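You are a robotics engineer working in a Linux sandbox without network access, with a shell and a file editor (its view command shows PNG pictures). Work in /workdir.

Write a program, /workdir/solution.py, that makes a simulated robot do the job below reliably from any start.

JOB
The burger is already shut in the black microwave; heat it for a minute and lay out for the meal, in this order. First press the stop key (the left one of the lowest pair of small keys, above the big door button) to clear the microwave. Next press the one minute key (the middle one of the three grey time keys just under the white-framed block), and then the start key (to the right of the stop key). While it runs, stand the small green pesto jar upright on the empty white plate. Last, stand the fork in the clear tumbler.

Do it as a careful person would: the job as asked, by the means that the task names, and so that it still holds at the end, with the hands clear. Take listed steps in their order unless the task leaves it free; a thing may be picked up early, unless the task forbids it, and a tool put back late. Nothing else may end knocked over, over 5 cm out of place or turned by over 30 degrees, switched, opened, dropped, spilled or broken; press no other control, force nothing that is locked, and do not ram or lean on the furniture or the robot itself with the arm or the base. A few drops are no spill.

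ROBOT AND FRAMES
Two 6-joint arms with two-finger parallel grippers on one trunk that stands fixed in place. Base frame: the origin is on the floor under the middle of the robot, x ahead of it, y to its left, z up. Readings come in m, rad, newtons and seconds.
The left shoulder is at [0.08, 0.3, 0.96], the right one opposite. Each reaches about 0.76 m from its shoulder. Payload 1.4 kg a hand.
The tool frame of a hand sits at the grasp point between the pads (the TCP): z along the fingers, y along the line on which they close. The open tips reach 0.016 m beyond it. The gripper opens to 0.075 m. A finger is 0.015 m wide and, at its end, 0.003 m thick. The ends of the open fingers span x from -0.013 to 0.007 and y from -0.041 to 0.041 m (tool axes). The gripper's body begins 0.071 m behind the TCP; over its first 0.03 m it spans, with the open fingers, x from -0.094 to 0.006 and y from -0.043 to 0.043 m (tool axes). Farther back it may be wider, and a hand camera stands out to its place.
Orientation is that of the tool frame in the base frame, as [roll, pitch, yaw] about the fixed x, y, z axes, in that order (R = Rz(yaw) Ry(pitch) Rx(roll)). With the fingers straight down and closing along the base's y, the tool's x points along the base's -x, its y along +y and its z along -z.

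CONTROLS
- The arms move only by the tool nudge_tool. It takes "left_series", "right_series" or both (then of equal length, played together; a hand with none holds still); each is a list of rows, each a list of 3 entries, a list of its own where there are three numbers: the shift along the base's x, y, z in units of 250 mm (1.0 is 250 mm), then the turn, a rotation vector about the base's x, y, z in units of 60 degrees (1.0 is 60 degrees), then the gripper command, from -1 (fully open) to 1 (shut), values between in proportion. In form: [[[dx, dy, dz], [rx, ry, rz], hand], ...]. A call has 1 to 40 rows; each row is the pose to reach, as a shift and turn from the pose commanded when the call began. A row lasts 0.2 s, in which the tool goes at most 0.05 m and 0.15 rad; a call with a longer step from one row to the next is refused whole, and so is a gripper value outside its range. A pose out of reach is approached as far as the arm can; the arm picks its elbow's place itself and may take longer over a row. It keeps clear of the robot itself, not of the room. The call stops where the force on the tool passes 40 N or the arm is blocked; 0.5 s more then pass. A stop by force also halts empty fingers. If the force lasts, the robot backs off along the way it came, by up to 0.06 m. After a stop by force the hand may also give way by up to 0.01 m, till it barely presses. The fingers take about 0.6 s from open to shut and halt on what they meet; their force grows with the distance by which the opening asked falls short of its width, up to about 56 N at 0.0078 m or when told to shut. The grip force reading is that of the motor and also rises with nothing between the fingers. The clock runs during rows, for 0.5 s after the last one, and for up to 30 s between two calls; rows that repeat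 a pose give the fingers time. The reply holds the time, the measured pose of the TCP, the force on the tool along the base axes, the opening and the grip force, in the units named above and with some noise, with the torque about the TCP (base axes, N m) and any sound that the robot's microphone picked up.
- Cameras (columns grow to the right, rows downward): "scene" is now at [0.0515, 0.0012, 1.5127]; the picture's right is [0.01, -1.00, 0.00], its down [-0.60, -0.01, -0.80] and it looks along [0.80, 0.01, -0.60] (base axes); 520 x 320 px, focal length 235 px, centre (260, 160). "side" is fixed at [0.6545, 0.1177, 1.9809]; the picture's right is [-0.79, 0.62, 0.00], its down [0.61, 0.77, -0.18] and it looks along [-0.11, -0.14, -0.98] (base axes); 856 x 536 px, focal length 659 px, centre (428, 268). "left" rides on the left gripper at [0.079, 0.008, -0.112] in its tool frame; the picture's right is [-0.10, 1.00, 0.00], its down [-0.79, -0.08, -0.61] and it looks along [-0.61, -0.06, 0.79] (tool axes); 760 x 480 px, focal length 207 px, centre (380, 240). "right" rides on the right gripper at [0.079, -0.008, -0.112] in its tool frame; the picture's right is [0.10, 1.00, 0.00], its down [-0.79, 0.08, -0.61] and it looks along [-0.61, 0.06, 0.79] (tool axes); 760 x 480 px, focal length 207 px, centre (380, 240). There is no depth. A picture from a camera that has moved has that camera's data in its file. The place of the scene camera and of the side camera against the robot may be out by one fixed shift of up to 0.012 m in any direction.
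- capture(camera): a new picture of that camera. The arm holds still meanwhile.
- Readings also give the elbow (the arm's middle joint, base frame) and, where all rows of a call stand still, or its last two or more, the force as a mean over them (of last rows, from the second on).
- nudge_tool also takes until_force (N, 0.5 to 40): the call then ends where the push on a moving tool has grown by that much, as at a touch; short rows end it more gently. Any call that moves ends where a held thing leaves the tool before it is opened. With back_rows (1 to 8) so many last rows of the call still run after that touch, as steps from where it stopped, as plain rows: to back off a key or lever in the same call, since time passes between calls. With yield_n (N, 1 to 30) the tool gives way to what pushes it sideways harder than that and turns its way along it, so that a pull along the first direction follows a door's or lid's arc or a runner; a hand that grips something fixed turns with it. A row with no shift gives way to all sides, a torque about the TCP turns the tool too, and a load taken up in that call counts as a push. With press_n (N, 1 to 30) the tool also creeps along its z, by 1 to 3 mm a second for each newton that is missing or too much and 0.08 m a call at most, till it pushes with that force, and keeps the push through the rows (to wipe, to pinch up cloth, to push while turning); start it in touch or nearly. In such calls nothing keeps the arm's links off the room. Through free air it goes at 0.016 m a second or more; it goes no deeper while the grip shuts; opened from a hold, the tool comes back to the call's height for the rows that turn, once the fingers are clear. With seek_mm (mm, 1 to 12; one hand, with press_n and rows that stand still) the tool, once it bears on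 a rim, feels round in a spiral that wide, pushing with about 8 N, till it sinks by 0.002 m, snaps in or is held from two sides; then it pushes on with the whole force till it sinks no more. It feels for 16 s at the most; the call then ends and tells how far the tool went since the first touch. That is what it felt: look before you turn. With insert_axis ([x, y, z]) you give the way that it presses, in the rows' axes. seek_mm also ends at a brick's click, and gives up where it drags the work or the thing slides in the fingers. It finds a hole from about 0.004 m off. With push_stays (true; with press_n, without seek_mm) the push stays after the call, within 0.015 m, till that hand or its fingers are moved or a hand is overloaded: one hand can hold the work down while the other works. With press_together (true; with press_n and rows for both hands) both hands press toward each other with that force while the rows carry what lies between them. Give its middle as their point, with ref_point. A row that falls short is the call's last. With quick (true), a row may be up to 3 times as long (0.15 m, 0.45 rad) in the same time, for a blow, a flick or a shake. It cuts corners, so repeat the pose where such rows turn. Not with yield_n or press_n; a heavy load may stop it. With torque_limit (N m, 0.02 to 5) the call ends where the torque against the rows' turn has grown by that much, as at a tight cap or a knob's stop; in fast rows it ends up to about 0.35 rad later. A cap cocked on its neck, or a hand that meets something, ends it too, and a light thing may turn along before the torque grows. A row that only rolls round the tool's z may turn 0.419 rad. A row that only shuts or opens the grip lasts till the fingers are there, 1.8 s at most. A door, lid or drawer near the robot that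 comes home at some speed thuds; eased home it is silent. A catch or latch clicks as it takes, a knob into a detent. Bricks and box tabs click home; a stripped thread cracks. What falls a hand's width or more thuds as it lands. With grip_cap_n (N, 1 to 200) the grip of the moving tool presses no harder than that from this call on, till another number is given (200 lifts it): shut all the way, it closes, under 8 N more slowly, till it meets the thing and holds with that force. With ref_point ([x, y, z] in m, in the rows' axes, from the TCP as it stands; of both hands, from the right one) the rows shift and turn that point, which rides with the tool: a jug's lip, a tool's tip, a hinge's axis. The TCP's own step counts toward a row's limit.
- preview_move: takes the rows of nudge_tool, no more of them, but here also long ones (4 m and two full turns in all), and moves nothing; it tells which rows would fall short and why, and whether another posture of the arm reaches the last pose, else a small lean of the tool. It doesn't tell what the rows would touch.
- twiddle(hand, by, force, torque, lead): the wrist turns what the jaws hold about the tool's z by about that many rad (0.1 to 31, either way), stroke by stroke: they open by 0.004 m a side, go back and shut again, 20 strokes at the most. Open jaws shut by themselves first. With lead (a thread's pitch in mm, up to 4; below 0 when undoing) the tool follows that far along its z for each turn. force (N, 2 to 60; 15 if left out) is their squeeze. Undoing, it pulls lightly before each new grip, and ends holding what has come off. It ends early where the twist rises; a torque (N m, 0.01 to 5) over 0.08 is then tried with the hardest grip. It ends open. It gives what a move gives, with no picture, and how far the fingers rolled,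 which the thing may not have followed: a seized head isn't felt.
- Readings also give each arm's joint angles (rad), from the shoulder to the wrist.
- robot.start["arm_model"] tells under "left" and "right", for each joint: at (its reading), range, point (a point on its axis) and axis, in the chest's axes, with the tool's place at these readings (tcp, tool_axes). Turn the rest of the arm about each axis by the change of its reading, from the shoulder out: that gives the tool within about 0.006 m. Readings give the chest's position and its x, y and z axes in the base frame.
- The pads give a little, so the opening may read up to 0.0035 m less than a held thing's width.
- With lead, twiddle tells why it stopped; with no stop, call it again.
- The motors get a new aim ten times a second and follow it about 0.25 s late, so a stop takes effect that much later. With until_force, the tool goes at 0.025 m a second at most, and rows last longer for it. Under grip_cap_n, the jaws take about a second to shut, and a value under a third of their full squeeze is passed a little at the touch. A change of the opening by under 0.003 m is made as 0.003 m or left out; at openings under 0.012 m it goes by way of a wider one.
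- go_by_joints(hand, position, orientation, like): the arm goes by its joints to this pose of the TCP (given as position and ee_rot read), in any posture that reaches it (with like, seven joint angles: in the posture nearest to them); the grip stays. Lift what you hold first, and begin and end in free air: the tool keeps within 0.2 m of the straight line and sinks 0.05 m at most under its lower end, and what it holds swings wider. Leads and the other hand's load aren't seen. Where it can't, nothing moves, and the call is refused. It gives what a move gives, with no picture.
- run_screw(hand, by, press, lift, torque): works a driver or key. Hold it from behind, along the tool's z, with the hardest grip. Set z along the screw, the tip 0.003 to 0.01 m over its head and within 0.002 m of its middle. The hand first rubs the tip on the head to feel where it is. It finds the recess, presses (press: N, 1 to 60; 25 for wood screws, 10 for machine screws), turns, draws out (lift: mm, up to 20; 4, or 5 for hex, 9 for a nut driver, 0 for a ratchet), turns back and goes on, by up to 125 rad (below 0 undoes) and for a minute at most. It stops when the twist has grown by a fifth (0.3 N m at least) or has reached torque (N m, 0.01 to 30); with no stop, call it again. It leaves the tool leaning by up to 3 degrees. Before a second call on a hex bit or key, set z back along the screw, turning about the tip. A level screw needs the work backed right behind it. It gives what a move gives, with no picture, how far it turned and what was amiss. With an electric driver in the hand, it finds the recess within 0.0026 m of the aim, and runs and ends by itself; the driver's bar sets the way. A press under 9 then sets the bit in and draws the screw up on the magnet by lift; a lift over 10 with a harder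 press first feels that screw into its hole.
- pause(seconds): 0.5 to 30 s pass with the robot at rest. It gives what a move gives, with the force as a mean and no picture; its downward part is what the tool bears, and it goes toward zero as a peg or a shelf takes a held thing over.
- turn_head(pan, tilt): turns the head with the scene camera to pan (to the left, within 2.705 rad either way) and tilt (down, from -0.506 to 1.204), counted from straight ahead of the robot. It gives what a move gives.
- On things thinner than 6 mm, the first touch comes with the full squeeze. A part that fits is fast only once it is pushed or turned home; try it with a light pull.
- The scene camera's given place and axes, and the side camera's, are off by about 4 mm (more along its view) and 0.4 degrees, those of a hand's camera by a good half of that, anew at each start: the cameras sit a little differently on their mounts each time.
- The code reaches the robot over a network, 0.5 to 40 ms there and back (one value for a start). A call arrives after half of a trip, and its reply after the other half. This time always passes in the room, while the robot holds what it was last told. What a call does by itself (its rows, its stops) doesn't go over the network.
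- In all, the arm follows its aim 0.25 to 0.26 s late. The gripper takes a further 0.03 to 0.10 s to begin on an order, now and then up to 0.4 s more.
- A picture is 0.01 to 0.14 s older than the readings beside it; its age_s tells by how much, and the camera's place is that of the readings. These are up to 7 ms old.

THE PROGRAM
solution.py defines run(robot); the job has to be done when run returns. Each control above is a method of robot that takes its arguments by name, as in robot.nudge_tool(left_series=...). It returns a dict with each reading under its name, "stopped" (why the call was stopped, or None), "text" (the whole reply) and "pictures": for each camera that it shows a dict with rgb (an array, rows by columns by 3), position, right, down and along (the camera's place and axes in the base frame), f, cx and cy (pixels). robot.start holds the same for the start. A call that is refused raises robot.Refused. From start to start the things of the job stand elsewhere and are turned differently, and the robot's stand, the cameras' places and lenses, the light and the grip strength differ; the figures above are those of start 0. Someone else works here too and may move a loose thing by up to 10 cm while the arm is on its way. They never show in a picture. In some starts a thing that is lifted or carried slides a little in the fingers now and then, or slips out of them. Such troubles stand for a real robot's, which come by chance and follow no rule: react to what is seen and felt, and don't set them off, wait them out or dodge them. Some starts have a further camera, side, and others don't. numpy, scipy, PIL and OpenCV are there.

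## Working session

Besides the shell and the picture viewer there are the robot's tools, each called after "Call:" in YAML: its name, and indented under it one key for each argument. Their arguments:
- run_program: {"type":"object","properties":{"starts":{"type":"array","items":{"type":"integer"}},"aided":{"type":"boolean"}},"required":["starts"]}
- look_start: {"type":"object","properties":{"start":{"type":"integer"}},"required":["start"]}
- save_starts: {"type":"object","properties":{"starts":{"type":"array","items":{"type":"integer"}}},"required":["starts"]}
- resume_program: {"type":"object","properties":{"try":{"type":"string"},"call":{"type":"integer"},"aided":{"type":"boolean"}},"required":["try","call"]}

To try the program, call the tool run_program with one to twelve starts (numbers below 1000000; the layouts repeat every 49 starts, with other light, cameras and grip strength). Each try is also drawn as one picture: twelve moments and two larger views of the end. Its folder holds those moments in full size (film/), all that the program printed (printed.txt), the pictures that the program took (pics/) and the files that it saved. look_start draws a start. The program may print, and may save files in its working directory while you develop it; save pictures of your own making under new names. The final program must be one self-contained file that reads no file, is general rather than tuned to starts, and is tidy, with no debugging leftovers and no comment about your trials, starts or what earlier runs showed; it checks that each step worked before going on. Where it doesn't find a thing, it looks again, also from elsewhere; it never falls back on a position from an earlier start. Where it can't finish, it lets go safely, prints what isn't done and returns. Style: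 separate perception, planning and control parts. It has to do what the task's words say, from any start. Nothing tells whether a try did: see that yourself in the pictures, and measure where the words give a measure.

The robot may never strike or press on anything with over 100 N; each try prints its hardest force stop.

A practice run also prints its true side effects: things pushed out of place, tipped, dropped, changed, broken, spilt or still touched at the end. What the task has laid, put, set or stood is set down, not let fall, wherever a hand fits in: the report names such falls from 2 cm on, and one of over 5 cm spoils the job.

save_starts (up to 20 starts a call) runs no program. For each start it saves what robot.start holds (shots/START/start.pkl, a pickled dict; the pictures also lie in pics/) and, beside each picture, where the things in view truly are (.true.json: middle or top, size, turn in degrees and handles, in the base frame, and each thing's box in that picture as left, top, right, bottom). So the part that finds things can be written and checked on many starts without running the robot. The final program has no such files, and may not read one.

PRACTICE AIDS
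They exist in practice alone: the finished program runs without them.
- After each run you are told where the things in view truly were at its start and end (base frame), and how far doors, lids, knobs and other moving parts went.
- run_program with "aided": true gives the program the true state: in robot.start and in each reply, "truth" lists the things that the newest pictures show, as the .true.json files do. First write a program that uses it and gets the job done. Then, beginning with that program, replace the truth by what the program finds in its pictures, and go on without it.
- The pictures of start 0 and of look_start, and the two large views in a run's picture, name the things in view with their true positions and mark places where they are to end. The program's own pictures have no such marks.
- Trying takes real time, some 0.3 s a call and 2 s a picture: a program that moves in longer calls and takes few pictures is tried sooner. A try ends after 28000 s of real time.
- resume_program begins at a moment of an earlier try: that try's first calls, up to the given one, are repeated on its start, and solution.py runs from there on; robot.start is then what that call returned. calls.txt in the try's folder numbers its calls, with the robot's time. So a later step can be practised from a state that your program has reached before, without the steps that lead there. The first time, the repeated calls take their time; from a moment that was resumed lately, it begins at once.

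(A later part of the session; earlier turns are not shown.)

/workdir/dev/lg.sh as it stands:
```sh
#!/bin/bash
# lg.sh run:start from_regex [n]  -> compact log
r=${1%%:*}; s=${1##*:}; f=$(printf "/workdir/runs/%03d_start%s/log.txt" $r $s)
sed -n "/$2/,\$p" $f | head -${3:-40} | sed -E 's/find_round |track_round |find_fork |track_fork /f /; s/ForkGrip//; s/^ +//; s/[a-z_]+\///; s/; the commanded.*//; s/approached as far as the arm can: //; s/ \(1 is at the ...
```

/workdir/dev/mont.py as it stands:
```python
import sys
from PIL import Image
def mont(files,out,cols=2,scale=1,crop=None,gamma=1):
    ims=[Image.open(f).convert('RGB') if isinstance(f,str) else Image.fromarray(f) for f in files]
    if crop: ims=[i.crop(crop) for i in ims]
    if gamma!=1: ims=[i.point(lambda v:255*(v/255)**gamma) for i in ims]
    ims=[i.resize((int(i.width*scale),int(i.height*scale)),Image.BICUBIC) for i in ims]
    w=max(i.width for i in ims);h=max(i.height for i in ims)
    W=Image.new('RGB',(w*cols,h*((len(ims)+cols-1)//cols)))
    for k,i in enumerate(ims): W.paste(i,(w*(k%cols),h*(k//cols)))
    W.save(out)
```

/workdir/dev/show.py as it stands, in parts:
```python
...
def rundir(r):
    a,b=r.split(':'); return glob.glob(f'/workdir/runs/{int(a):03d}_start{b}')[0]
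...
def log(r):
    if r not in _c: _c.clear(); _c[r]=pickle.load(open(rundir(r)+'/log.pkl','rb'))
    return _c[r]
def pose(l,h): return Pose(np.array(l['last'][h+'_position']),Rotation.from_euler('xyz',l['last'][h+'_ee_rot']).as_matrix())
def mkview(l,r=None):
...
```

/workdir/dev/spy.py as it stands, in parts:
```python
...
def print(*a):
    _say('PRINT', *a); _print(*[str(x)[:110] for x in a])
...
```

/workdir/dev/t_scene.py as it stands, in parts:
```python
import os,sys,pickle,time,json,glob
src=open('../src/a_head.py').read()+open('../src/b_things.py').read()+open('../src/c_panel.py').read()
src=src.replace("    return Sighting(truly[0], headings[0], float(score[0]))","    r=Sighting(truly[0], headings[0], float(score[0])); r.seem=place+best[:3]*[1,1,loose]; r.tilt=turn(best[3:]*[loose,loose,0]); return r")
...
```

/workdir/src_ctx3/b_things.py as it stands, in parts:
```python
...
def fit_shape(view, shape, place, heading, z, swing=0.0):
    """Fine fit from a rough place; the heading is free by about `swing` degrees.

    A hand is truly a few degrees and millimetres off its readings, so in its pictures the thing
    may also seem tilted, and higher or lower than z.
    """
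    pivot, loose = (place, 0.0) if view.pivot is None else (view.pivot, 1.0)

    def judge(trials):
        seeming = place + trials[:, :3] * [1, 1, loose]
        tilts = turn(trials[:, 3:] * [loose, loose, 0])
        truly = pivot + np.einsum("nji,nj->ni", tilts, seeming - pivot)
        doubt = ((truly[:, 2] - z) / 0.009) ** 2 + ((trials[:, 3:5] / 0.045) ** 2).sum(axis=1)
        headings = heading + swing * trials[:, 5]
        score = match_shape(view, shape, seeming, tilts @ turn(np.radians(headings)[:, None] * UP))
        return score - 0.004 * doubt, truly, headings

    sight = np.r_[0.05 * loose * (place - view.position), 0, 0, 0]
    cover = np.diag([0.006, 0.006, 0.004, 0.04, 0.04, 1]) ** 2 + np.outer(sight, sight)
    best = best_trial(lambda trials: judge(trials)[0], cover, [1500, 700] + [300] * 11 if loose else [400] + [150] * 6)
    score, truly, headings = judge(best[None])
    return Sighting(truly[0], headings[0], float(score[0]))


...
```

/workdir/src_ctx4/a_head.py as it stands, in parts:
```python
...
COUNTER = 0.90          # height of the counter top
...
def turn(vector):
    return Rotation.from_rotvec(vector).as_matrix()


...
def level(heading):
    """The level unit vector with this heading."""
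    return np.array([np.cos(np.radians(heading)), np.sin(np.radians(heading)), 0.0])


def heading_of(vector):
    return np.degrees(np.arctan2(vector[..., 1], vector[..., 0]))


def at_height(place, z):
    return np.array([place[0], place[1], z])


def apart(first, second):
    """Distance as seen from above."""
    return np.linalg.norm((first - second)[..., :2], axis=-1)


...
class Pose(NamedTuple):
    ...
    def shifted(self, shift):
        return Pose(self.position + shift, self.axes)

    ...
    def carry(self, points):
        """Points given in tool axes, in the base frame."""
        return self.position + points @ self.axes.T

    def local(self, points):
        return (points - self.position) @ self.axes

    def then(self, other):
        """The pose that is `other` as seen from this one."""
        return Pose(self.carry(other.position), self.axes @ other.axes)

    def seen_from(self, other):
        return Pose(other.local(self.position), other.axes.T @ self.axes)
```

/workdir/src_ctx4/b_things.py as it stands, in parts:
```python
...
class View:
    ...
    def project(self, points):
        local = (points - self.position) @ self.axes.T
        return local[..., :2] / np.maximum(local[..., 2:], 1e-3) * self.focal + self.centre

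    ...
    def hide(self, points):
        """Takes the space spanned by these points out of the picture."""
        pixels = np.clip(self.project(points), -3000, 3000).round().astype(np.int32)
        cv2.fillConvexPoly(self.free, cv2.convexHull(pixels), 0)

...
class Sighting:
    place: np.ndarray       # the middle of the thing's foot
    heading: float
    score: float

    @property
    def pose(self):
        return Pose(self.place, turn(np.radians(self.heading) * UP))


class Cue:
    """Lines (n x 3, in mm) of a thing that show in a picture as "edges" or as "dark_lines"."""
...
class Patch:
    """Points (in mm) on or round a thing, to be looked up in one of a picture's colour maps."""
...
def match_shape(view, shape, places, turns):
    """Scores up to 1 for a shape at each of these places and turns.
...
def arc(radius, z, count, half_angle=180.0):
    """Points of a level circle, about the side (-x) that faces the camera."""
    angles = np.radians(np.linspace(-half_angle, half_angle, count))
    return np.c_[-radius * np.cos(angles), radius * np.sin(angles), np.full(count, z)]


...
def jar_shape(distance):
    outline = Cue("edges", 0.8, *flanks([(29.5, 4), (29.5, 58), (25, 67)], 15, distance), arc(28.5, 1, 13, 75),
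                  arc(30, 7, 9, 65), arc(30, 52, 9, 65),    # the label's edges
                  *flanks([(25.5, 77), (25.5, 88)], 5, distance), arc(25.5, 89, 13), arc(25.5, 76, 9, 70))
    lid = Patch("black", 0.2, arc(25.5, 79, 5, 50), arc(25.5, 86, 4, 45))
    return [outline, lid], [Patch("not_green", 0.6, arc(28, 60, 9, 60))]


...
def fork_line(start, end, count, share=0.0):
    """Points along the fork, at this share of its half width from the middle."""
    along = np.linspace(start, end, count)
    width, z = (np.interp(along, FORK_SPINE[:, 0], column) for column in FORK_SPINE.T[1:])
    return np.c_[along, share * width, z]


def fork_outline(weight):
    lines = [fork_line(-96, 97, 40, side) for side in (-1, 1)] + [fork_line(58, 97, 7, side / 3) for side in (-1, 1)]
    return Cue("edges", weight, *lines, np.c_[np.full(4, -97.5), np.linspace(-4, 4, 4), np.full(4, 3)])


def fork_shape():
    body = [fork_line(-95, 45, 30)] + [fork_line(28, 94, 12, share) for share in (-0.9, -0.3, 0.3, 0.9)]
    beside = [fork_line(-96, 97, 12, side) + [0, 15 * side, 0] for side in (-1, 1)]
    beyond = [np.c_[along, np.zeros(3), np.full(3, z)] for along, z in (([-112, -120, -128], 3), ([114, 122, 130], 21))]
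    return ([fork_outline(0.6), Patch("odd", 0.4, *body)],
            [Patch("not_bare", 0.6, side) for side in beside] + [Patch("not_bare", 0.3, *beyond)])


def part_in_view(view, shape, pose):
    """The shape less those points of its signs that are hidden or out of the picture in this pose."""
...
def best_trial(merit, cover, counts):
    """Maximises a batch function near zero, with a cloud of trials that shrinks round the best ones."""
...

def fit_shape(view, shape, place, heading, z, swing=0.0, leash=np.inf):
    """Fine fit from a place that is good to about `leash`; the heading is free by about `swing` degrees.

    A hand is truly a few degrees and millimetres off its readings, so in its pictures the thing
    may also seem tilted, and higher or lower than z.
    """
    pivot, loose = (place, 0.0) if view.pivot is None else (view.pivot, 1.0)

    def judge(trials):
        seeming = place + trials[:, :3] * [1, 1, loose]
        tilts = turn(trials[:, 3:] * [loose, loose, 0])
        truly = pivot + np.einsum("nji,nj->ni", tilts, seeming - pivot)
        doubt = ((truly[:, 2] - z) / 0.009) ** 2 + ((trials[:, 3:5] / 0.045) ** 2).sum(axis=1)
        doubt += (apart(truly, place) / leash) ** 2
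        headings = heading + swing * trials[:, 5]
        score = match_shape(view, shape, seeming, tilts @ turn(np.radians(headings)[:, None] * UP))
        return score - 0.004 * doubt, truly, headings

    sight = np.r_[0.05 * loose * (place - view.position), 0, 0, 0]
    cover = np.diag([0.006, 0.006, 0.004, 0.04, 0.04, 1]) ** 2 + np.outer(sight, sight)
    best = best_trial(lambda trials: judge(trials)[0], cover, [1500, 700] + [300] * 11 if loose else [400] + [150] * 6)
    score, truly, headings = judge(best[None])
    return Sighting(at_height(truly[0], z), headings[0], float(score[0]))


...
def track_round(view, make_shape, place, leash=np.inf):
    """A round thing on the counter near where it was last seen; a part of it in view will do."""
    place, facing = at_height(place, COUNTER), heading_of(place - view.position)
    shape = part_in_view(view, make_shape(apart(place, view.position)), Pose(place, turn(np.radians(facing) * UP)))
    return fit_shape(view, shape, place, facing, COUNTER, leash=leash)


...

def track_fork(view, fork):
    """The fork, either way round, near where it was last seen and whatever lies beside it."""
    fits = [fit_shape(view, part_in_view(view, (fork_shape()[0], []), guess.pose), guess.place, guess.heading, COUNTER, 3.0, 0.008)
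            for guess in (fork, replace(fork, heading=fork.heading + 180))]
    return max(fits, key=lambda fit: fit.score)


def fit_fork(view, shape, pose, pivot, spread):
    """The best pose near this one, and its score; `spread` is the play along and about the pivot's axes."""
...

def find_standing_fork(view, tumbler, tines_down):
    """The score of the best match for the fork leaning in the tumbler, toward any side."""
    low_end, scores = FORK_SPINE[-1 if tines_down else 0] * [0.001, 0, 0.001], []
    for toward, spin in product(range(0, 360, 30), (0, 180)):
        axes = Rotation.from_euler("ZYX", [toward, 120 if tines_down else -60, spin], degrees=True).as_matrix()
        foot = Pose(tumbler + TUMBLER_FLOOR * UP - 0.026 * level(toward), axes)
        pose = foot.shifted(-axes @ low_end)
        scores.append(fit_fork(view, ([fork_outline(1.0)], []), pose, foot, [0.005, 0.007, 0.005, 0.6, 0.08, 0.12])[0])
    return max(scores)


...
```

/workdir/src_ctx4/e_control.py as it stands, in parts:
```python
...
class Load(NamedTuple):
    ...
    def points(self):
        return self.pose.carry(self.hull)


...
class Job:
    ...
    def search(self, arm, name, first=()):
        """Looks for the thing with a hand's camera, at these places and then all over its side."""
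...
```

```bash
cd /workdir; dev/lg.sh 13:100 'plan_fork_grip' 19 | tail -5; cd dev; OMP_NUM_THREADS=1 python show.py 2 0.6 13:100 32 33
```

```text
75 lower L n1 d(0 0 -6) p(465 183 925) F(-0 1 2) w32 lag5
75 lower L n1 d(0 0 -6) p(464 183 920) F(-1 0 1) w32 lag6
76 lower L n1 d(0 0 -6) p(464 183 917) F(4 -1 7) w32 lag10
77 lower L n1 d(0 0 -6) p(464 183 917) F(4 -1 10) w32 lag16
78 set_fingers L n2 d(0 0 0) p(468 187 917) F(3 0 8) w15 lag15
```

View /workdir/m1.png

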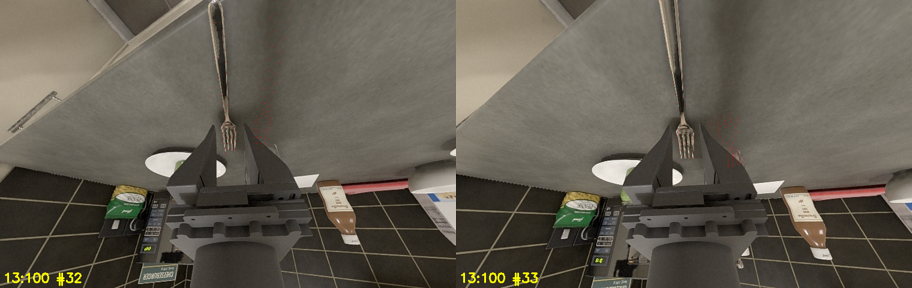

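```bash
cd /workdir/dev; cat > t_ov.py <<'E'
from show import *
ims=[]
for a in sys.argv[1:]:
    if ':' in a: r=a; continue
    l=log(r)[int(a)]; v=mkview(l,r); im=cv2.resize((255*(v.rgb/255)**.75).astype(np.uint8),None,fx=2,fy=2,interpolation=cv2.INTER_CUBIC)
    n,p,h,sc=l['seen'][0]; t=l['truth']['fork']
    f=Sighting(p,h,sc)
    s,P=fit_fork(v,part_in_view(v,(fork_shape()[0],[]),f.pose),f.pose,f.pose,[.01,.005,.01,.04,.04,.04])
    for Q,c in((f.pose,(255,0,0)),(P,(0,255,0))):
        for q in v.project(Q.carry(fork_outline(1).points[::2])): cv2.circle(im,tuple((2*q+.5).round().astype(int)),1,c,-1)
    H=pose(l,'left'); print(a,'%.2f'%s,(1000*P.seen_from(f.pose).position).round(),np.degrees(Rotation.from_matrix(P.seen_from(f.pose).axes).as_rotvec()).round(1),t['centre'],t['size'])
    ims.append(im[:620,600:920])
cv2.imwrite('/workdir/m1.png',np.hstack(ims)[...,::-1])
E
OMP_NUM_THREADS=1 python t_ov.py 13:100 31 32 33
```

```text
31 0.89 [-1.  0. -5.] [0.8 0.4 0. ] [0.442, 0.192, 0.911] [0.195, 0.025, 0.022]
32 0.90 [-0.  1. -9.] [0.5 0.1 0. ] [0.442, 0.192, 0.911] [0.195, 0.025, 0.022]
33 0.91 [  0.  -0. -10.] [-0.2 -0.  -0. ] [0.442, 0.192, 0.911] [0.195, 0.025, 0.022]
```

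View /workdir/m1.png

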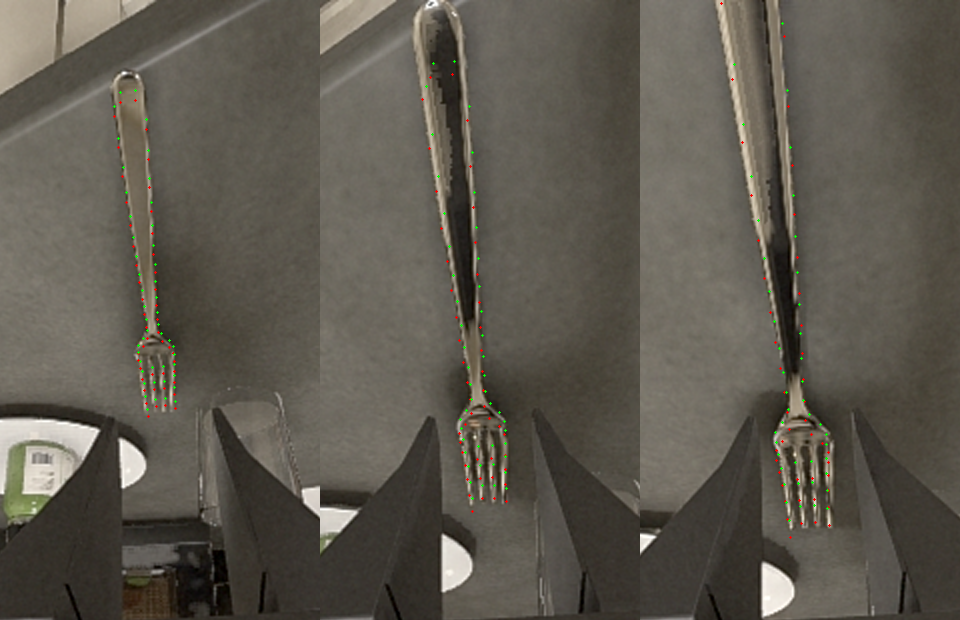

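```bash
cd /workdir; python - <<'E'
p='src/b_things.py'; s=open(p).read()
s=s.replace('''def fit_shape(view, shape, place, heading, z, swing=0.0, leash=np.inf):''','''def fit_shape(view, shape, place, heading, z, swing=0.0, leash=np.inf, depth=0.009):''')
s=s.replace('''may also seem tilted, and higher or lower than z.''','''may also seem tilted, and higher or lower than z by about `depth`.''')
s=s.replace("((truly[:, 2] - z) / 0.009)","((truly[:, 2] - z) / depth)")
open(p,'w').write(s)
E
cd dev; cat > t_fz.py <<'E'
from show import *
import os
def ends(w):
    a=np.radians(np.linspace(-65,65,8)); return Cue("edges",w,np.c_[-91-6.3*np.cos(a),5.3*np.sin(a),np.full(8,3)])
V={'old':lambda:(fork_shape()[0],[]),'end':lambda:([fork_outline(.5),ends(.12),Patch("odd",.38,fork_shape()[0][1].points*1000)],[])}
R={}
for d in sorted(glob.glob('/workdir/runs/01[13]_start*')):
    r='%d:%s'%(int(d.split('/')[-1][:3]),d.split('start')[1])
    for i,l in enumerate(log(r)):
        if l['cam']!='left' or 'seen' not in l or l['seen'][0][0]!='fork' or 'search' in l['tag'] or l['last']['left_position'][2]>1.0: continue
        v=mkview(l,r); n,p,h,sc=l['seen'][0]; t=l['truth']['fork']
        if sc<.6 or t.get('tilt'): continue
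        H=pose(l,'left'); down=H.axes[:,0]@level(h)>0
        for k,dp in(('old',.009),('old',.003),('end',.009),('end',.003),('end',.002)):
            f=fit_shape(v,part_in_view(v,V[k](),Sighting(p,h,0).pose),p,h,COUNTER,3.,.008,dp)
            e=f.pose.local(np.array(t['centre']))[:2]*1000
            R.setdefault((k,dp,bool(down),bool(H.position[2]<.945)),[]).append([*e,f.score])
for k in sorted(R):
    a=np.array(R[k]); print(k,len(a),'along %.1f+-%.1f max %.0f lat %.1f+-%.1f score %.2f min %.2f'%(a[:,0].mean(),a[:,0].std(),abs(a[:,0]).max(),a[:,1].mean(),a[:,1].std(),a[:,2].mean(),a[:,2].min()))
E
OMP_NUM_THREADS=1 python t_fz.py
```

```text
('end', 0.002, False, False) 4 along -3.3+-3.3 max 8 lat -0.6+-1.3 score 0.88 min 0.86
('end', 0.002, False, True) 3 along -8.5+-2.3 max 11 lat 1.2+-1.0 score 0.82 min 0.78
('end', 0.002, True, False) 11 along 0.3+-3.3 max 5 lat 1.8+-2.6 score 0.88 min 0.74
('end', 0.002, True, True) 17 along 0.7+-3.9 max 7 lat 1.5+-2.5 score 0.84 min 0.56
('end', 0.003, False, False) 4 along -3.4+-3.3 max 8 lat -0.6+-1.4 score 0.88 min 0.86
('end', 0.003, False, True) 3 along -10.1+-3.9 max 14 lat 1.5+-0.9 score 0.82 min 0.78
('end', 0.003, True, False) 11 along 0.4+-3.4 max 5 lat 1.7+-2.6 score 0.88 min 0.73
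('end', 0.003, True, True) 17 along 1.5+-5.2 max 11 lat 1.4+-2.4 score 0.85 min 0.58
('end', 0.009, False, False) 4 along -3.3+-3.1 max 8 lat -0.6+-1.3 score 0.88 min 0.86
('end', 0.009, False, True) 3 along -12.9+-6.3 max 20 lat 1.8+-0.5 score 0.85 min 0.82
('end', 0.009, True, False) 11 along 1.1+-3.5 max 5 lat 1.3+-3.0 score 0.88 min 0.77
('end', 0.009, True, True) 17 along 1.3+-5.4 max 10 lat 1.1+-2.6 score 0.85 min 0.54
('old', 0.003, False, False) 4 along -3.1+-3.3 max 7 lat -0.4+-1.5 score 0.90 min 0.89
('old', 0.003, False, True) 3 along -8.9+-4.9 max 14 lat 1.4+-0.8 score 0.89 min 0.89
('old', 0.003, True, False) 11 along 0.6+-3.6 max 5 lat 1.6+-2.8 score 0.90 min 0.80
('old', 0.003, True, True) 17 along 1.3+-5.0 max 10 lat 1.7+-2.4 score 0.86 min 0.62
('old', 0.009, False, False) 4 along -5.8+-5.8 max 14 lat -0.1+-1.5 score 0.90 min 0.90
('old', 0.009, False, True) 3 along -11.1+-4.9 max 17 lat 1.6+-0.7 score 0.90 min 0.89
('old', 0.009, True, False) 11 along 2.2+-3.9 max 7 lat 1.1+-3.1 score 0.90 min 0.81
('old', 0.009, True, True) 17 along 1.5+-5.5 max 10 lat 1.5+-2.8 score 0.87 min 0.64
```

```bash
cd /workdir; python - <<'E'
p='src/b_things.py'; s=open(p).read()
old=s[s.index('def fork_outline('):s.index('def fork_shape(')]
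s=s.replace(old,'''def fork_outline(weight):
    lines = [fork_line(-92, 97, 40, side) for side in (-1, 1)] + [fork_line(58, 97, 7, side / 3) for side in (-1, 1)]
    return Cue("edges", weight, *lines, arc(5.6, 3, 11, 70) - [91.7, 0, 0])


''')
old=s[s.index('def track_fork('):s.index('def find_standing_fork(')]
s=s.replace(old,'''def track_fork(view, fork, leash=0.008):
    """The fork, either way round, near where it was last seen and whatever lies beside it."""
    fits = [fit_shape(view, part_in_view(view, (fork_shape()[0], []), guess.pose), guess.place, guess.heading, COUNTER, 3.0, leash, 0.002)
            for guess in (fork, replace(fork, heading=fork.heading + 180))]
    return max(fits, key=lambda fit: fit.score)


def fit_pose(view, shape, pose, pivot, spread):
    """The best score and pose near this one; `spread` is the play along and about the pivot's axes."""
    start = pose.seen_from(pivot)

    def judge(trials):
        turns = turn(trials[:, 3:])
        places, turns = pivot.carry(trials[:, :3] + turns @ start.position), pivot.axes @ turns @ start.axes
        return match_shape(view, shape, places, turns) - 0.004 * ((trials / spread) ** 2).sum(axis=1), places, turns

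    best = best_trial(lambda trials: judge(trials)[0], np.diag(np.square(spread)), [1000, 500] + [250] * 8)
    score, places, turns = judge(best[None])
    return float(score[0]), Pose(places[0], turns[0])


def find_held_jar(view, hand, held):
    """The score and the pose in tool axes of a jar that may have slid down between the pads."""
    fits = []
    for slide in np.arange(0, 0.05, 0.012):
        pose = hand.then(held.shifted(-slide * held.axes[:, 2]))
        shape = part_in_view(view, (jar_shape(0.13)[0], []), pose)
        fits.append(fit_pose(view, shape, pose, Pose(hand.position, pose.axes), [0.003, 0.002, 0.006, 0.04, 0.07, 0.01]))
    score, pose = max(fits, key=lambda fit: fit[0])
    return score, pose.seen_from(hand)


def find_held_fork(view, hand, held):
    """The same for a fork, which may have slid along itself or swung about the pads."""
    fits = []
    for slide, swing in [(0, 0), (-0.012, 0), (0.012, 0), (0.024, 0), (0, -0.4), (0, -0.8), (0, 0.4)]:
        pose = hand.then(Pose(np.zeros(3), turn([0, swing, 0])).then(held.shifted(slide * held.axes[:, 0] * np.sign(held.axes[0, 0]))))
        shape = part_in_view(view, ([fork_outline(1.0)], []), pose)
        score, pose = fit_pose(view, shape, pose, hand, [0.006, 0.001, 0.002, 0.04, 0.12 if swing else 0.02, 0.015])
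        fits.append((score - 0.2 * bool(swing), pose))
    score, pose = max(fits, key=lambda fit: fit[0])
    return score, pose.seen_from(hand)


''')
s=s.replace('scores.append(fit_fork(','scores.append(fit_pose(')
open(p,'w').write(s)
E
cd dev; cat > t_held2.py <<'E'
from show import *
import time
for d in sorted(glob.glob('/workdir/runs/013_start*')):
    r='%d:%s'%(int(d.split('/')[-1][:3]),d.split('start')[1]); o=r
    for i,l in enumerate(log(r)):
        if l['cam'] not in l['load'] or l['last'][l['cam']+'_gripper_width']<.002: continue
        (p,a),hull=l['load'][l['cam']]; held=Pose(p,a); H=pose(l,l['cam']); v=mkview(l,r); t=time.time()
        jar=len(hull)<20
        if not jar and 'check' not in l['tag']: continue
        sc,P=(find_held_jar if jar else find_held_fork)(v,H,held); c=P.seen_from(held)
        T=l['truth']['green pesto jar' if jar else 'fork']
        o+=' | %s%d %.2f %s r%s'%('J' if jar else 'F',i,sc,(1000*c.position).round().astype(int),np.degrees(Rotation.from_matrix(c.axes).as_rotvec()).round().astype(int)[:2])
    print(' '.join(o.split()),'%.1fs'%(time.time()-t))
E
OMP_NUM_THREADS=1 python t_held2.py
```

```text
13:100 | J26 0.66 [ -6 -4 -10] r[-2 4] | F41 0.90 [ 1 1 -2] r[1 0] | F42 0.92 [-10 1 0] r[1 0] 0.2s
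13:110 | J25 0.75 [ 2 -4 -6] r[-4 0] | F34 0.79 [ 3 -1 -4] r[0 1] | F35 0.84 [ 3 -1 -3] r[2 1] 0.2s
13:124 | J26 0.76 [ -6 -10 -40] r[-8 4] | F35 0.84 [ 1 1 -2] r[2 0] | F36 0.87 [3 0 1] r[2 0] 0.2s
13:131 | J27 0.64 [ 2 0 10] r[ 0 -1] | F36 0.74 [ 6 1 -1] r[ 1 -1] | F37 0.82 [ 3 2 -3] r[-1 1] 0.2s
13:134 | J33 0.75 [-1 -1 -5] r[-1 6] | F42 0.82 [12 0 -3] r[-1 0] | F43 0.80 [11 1 -2] r[0 0] 0.2s
13:145 | J54 0.63 [-1 0 11] r[-2 -2] | F63 0.84 [-22 1 -1] r[0 0] | F64 0.90 [-12 0 -2] r[0 0] 0.1s
13:98 | J25 0.61 [ 4 -2 3] r[ 0 -4] | F34 0.94 [-22 0 -3] r[ 1 -1] | F35 0.96 [-22 0 1] r[0 0] 0.1s
13:99 | J40 0.77 [-6 -1 -8] r[-1 2] | F49 0.92 [ 1 -1 -2] r[-1 1] | F50 0.92 [ 0 0 -3] r[1 0] 0.2s
```

```bash
cd /workdir/dev; cat > t_ov2.py <<'E'
from show import *
ims=[]
for a in sys.argv[1:]:
    if ':' in a: r=a; continue
    l=log(r)[int(a)]; v=mkview(l,r); im=(255*(v.rgb/255)**.75).astype(np.uint8); im[v.free<.5,2]=120; im=cv2.resize(im,None,fx=1.5,fy=1.5,interpolation=cv2.INTER_CUBIC)
    (p,ax),hull=l['load'][l['cam']]; held=Pose(p,ax); H=pose(l,l['cam']); jar=len(hull)<20
    sc,P=(find_held_jar if jar else find_held_fork)(v,H,held)
    pts=jar_shape(.13)[0][0].points if jar else fork_outline(1).points[::2]
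    for Q,c in((held,(255,0,0)),(P,(0,255,0))):
        for q in v.project(H.then(Q).carry(pts)): cv2.circle(im,tuple((1.5*q+.25).round().astype(int)),1,c,-1)
    ims.append(im[190:520,440:700] if jar else im[:330,440:700])
cv2.imwrite('/workdir/m1.png',np.hstack(ims)[...,::-1])
E
OMP_NUM_THREADS=1 python t_ov2.py 13:100 26 13:131 27 13:98 25 34 13:145 63
```

```text
(no output)
```

View /workdir/m1.png

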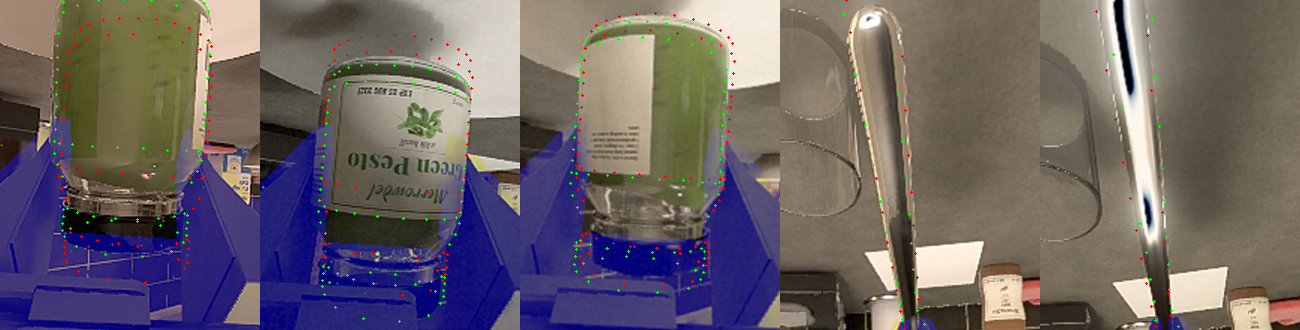

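```bash
cd /workdir/dev; cat > t_jz.py <<'E'
from show import *
import re
at0=at_height
for d in sorted(glob.glob('/workdir/runs/01[13]_start*')):
    r='%d:%s'%(int(d.split('/')[-1][:3]),d.split('start')[1]); o=r
    if r.startswith('11'): continue
    for i,l in enumerate(log(r)):
        if l['cam']=='scene': continue
        H=pose(l,l['cam']); v=mkview(l,r) if 'jar' in l['tag'] else None
        if 'take_jar' in l['tag'] or l.get('seen',[' '])[0][0][0]=='g' and not l['load'] and 'stand_jar' not in l['tag'] :
            v=mkview(l,r); n,p,h,sc=l['seen'][0]; f=Sighting(p,h,0)
            s,P=fit_pose(v,part_in_view(v,(jar_shape(apart(p,v.position))[0],[]),f.pose),f.pose,Pose(H.position,f.pose.axes),[.006,.006,.009,.045,.045,.01])
            c=P.seen_from(f.pose); piv=f.pose.local(H.position); truly=piv+c.axes.T@(c.position-piv)
            o+=' | %.2f z%.0f(%.0f) r%.0f'%(s,1000*truly[2],1000*c.carry(np.array([0,0,.05]))[2]-50,np.degrees(Rotation.from_matrix(c.axes).as_rotvec()[1]))
        elif l['cam'] in l['load'] and len(l['load'][l['cam']][1])<20:
            (p,a),hull=l['load'][l['cam']]; held=Pose(p,a); v=mkview(l,r); sc,P=find_held_jar(v,H,held)
            t=re.findall(r'in\((.*?)\)',open(rundir(r)+'/log.txt').read())[1]
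            o+=' || held %.0f truth %.0f'%(1000*P.seen_from(held).position[2],1000*held.local(np.array(t.split(),float)/1000)[2]-43)
    print(o)
E
OMP_NUM_THREADS=1 python t_jz.py
```

```text
13:100 | 0.80 z-9(-14) r3 | 0.67 z-9(-13) r3 | 0.65 z-9(-10) r1 || held -10 truth -4
13:110 | 0.73 z-1(-8) r4 | 0.66 z0(-3) r3 | 0.59 z-2(-0) r-1 || held -6 truth -2
13:124 | 0.73 z9(8) r0 | 0.71 z8(8) r-0 | 0.73 z6(9) r-3 || held -40 truth -2
13:131 | 0.73 z11(13) r-1 | 0.74 z13(13) r1 | 0.71 z11(11) r-1 || held 10 truth -1
13:134 | 0.78 z0(-6) r4 | 0.76 z0(-2) r2 | 0.68 z-1(-1) r-0 || held -5 truth -2
13:145 | 0.86 z13(17) r-2 | 0.80 z14(15) r-1 | 0.72 z12(15) r-5 || held 11 truth -1
13:98 | 0.76 z1(-1) r1 | 0.69 z0(-2) r1 | 0.66 z-2(-1) r-2 || held 3 truth -2
13:99 | 0.74 z-9(-14) r3 | 0.66 z-9(-14) r4 | 0.66 z-10(-10) r-1 || held -8 truth -0
```

```bash
cd /workdir; python - <<'E'
p='src/b_things.py'; s=open(p).read()
s=s.replace("doubt += (apart(truly, place) / leash) ** 2","doubt += (((truly - place) / leash) ** 2).sum(axis=1)")
s=s.replace("return Sighting(at_height(truly[0], z), headings[0], float(score[0]))","return Sighting(truly[0], headings[0], float(score[0]))")
s=s.replace("    place, facing = at_height(place, COUNTER), heading_of(place - view.position)\n","    facing = heading_of(place - view.position)\n")
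s=s.replace("# the middle of the thing's foot","# the middle of the thing's foot; from a hand's camera, as that hand's readings would have it")
s=s.replace('''    fits = [fit_shape(view, part_in_view(view, (fork_shape()[0], []), guess.pose), guess.place, guess.heading, COUNTER, 3.0, leash, 0.002)
            for guess in (fork, replace(fork, heading=fork.heading + 180))]
    return max(fits, key=lambda fit: fit.score)
''','''    guesses = [Sighting(at_height(fork.place, COUNTER), fork.heading + flip, 0.0) for flip in (0, 180)]
    fits = [fit_shape(view, part_in_view(view, (fork_shape()[0], []), guess.pose), guess.place, guess.heading, COUNTER, 3.0, leash, 0.002)
            for guess in guesses]
    best = max(fits, key=lambda fit: fit.score)
    return replace(best, place=at_height(best.place, COUNTER))
''')
s=s.replace("fits.append((score - 0.2 * bool(swing), pose))","fits.append((score - 5 * abs(slide) - 0.2 * bool(swing), pose))")
s=s.replace("[0.006, 0.001, 0.002, 0.04, 0.12 if swing else 0.02, 0.015]","[0.004, 0.001, 0.002, 0.04, 0.12 if swing else 0.02, 0.015]")
open(p,'w').write(s)
E
cd dev; cat > t_pz.py <<'E'
from show import *
import re
for d in sorted(glob.glob('/workdir/runs/013_start*')):
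    r='%d:%s'%(int(d.split('/')[-1][:3]),d.split('start')[1]); o=r; L=open(rundir(r)+'/log.txt').read().split('\n')
    def touch(i):
        z=[];
        for x in L[log(r)[i]['line']:]:
            if '/lower' in x: z.append(float(re.search(r' p\((.*?)\)',x).group(1).split()[2]))
            elif z and 'set_fingers' in x: break
        return z[-1]/1000
    for i,l in enumerate(log(r)):
        if l['cam']=='scene' or 'seen' not in l: continue
        n,p,h,sc=l['seen'][0]; H=pose(l,l['cam'])
        if n=='side plate' and l['load']:
            v=mkview(l,r); (q,a),hull=l['load'][l['cam']]; held=Pose(q,a); sc,P=find_held_jar(v,H,held); v.hide(H.then(P).carry(hull))
            f=track_round(v,plate_shape,p); foot=(H.axes@P.position)[2]
            o+=' plate %.2f z%.0f foot at touch %.0f'%(f.score,1000*f.place[2]-900,1000*(touch(i)+foot)-909)
        if n=='tumbler' and l['load']:
            v=mkview(l,r); (q,a),hull=l['load'][l['cam']]; held=Pose(q,a); v.hide(H.then(held).carry(hull))
            f=track_round(v,tumbler_shape,p); o+=' | tumbler %.2f z%.0f'%(f.score,1000*f.place[2]-900)
        if 'check_hold' in l['tag']: pass
    k=[i for i,l in enumerate(log(r)) if 'check_hold' in l['tag']][-1]; l=log(r)[k]; H=pose(l,'left'); (q,a),hull=l['load']['left']; held=Pose(q,a)
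    v=mkview(l,r); sc,P=find_held_fork(v,H,held); v.hide(H.then(held).carry(hull)); f=track_round(v,tumbler_shape,at_height(l['truth']['tumbler']['centre'],.9))
    o+=' entry view %.2f %s slide %.0f end at touch %.0f'%(f.score,(1000*(f.place-at_height(l['truth']['tumbler']['centre'],.9))).round(),1000*(P.position-held.position)[0],1000*(touch(k)+(P.carry(hull)@H.axes.T)[:,2].min())-908)
    k=[i for i,l in enumerate(log(r)) if 'follow_fork' in l['tag']][-1]; o+=' fork touch %.0f'%(1000*touch(k))
    print(o)
E
OMP_NUM_THREADS=1 python t_pz.py
```

```text
13:100 plate 0.57 z-5 foot at touch -6 | tumbler 0.65 z-0 entry view 0.10 [ 22.  -9. -10.] slide 1 end at touch 5 fork touch 916
13:110 plate 0.64 z3 foot at touch -4 | tumbler 0.59 z3 entry view -0.00 [-10.  13.  -0.] slide 3 end at touch 10 fork touch 917
13:124 plate 0.98 z10 foot at touch 11 | tumbler 0.64 z2 entry view -0.00 [ 23. -25.  -0.] slide 3 end at touch 9 fork touch 916
13:131 plate 0.80 z11 foot at touch 12 | tumbler 0.66 z-2 entry view -0.00 [ 10. -21.   0.] slide 3 end at touch 8 fork touch 917
13:134 plate 0.91 z5 foot at touch -1 | tumbler 0.67 z-6 entry view -0.00 [19.  1.  0.] slide 11 end at touch -1 fork touch 915
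13:145 plate 0.94 z15 foot at touch 12 | tumbler 0.75 z1 entry view 0.07 [62. 24. -0.] slide 3 end at touch 1 fork touch 917
13:98 plate 0.72 z3 foot at touch 4 | tumbler 0.66 z-11 entry view 0.12 [ 19. -46.   7.] slide -2 end at touch -10 fork touch 914
13:99 plate 0.68 z-5 foot at touch -8 | tumbler 0.79 z-7 entry view -0.00 [-7. 15.  0.] slide 2 end at touch 0 fork touch 915
```

```bash
cd /workdir; for s in 98 99 100 110 124 131 134 145; do echo $s $(grep -h 'TRUE fork' runs/013_start$s/log.txt | tail -1 | sed -E 's/.*tilt//') $(grep -h 'track_round.*plate' runs/013_start$s/log.txt | sed -E 's/.*plate//'); done; dev/lg.sh 13:110 'check_hold\|find_held' 40 | grep -E 'lower|steer|set_f' | cut -c1-110
```

```text
98 46 [0.91, 1.066] 0.99 (537 9 900) err(4 2)
99 58 [0.902, 1.078] 0.92 (497 -9 900) err(7 -4)
100 46 [0.91, 1.067] 0.83 (589 17 900) err(4 0)
110 58 [0.902, 1.078] 0.92 (550 33 900) err(3 2)
124 58 [0.902, 1.079] 0.93 (610 -85 900) err(2 2)
131 58 [0.902, 1.079] 0.96 (519 -118 900) err(2 2)
134 58 [0.902, 1.078] 0.98 (475 24 900) err(3 1)
145 47 [0.91, 1.067] 0.89 (481 20 900) err(1 7)
84 steer L n1 d(0 -3 -16) p(635 235 1137) F(6 -0 3) w9 lag-4 in(42 4 10) tilt76/p14
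85 steer L n3 d(-0 0 -44) p(636 233 1089) F(5 -0 3) w9 lag-8 in(41 4 10) tilt76/p14
86 steer L n2 d(-14 5 -30) p(623 237 1055) F(6 -2 3) w9 lag-12 in(41 1 9) tilt76/p14
87 lower L n3 d(0 0 -12) p(621 237 1047) F(3 -0 1) w9 lag-7 in(41 2 9) tilt76/p14
88 lower L n1 d(0 0 -6) p(622 237 1047) F(2 -1 1) w9 lag-1 in(40 1 10) tilt77/p13
89 lower L n1 d(0 0 -6) p(622 237 1047) F(2 0 2) w9 lag6 in(41 2 9) tilt78/p12
89 lower L n1 d(0 0 -6) p(623 237 1048) F(5 -1 2) w9 lag12 in(40 1 9) tilt79/p11
90 lower L n2 d(0 0 -6) p(623 237 1048) F(2 0 3) w9 lag18 in(40 1 9) tilt80/p10
91 lower L n1 d(0 0 -6) p(623 237 1048) F(0 0 4) w9 lag24 in(40 1 9) tilt80/p9
92 set_fingers L n2 d(0 0 0) p(621 237 1033) F(-2 1 -1) w50 lag10
```

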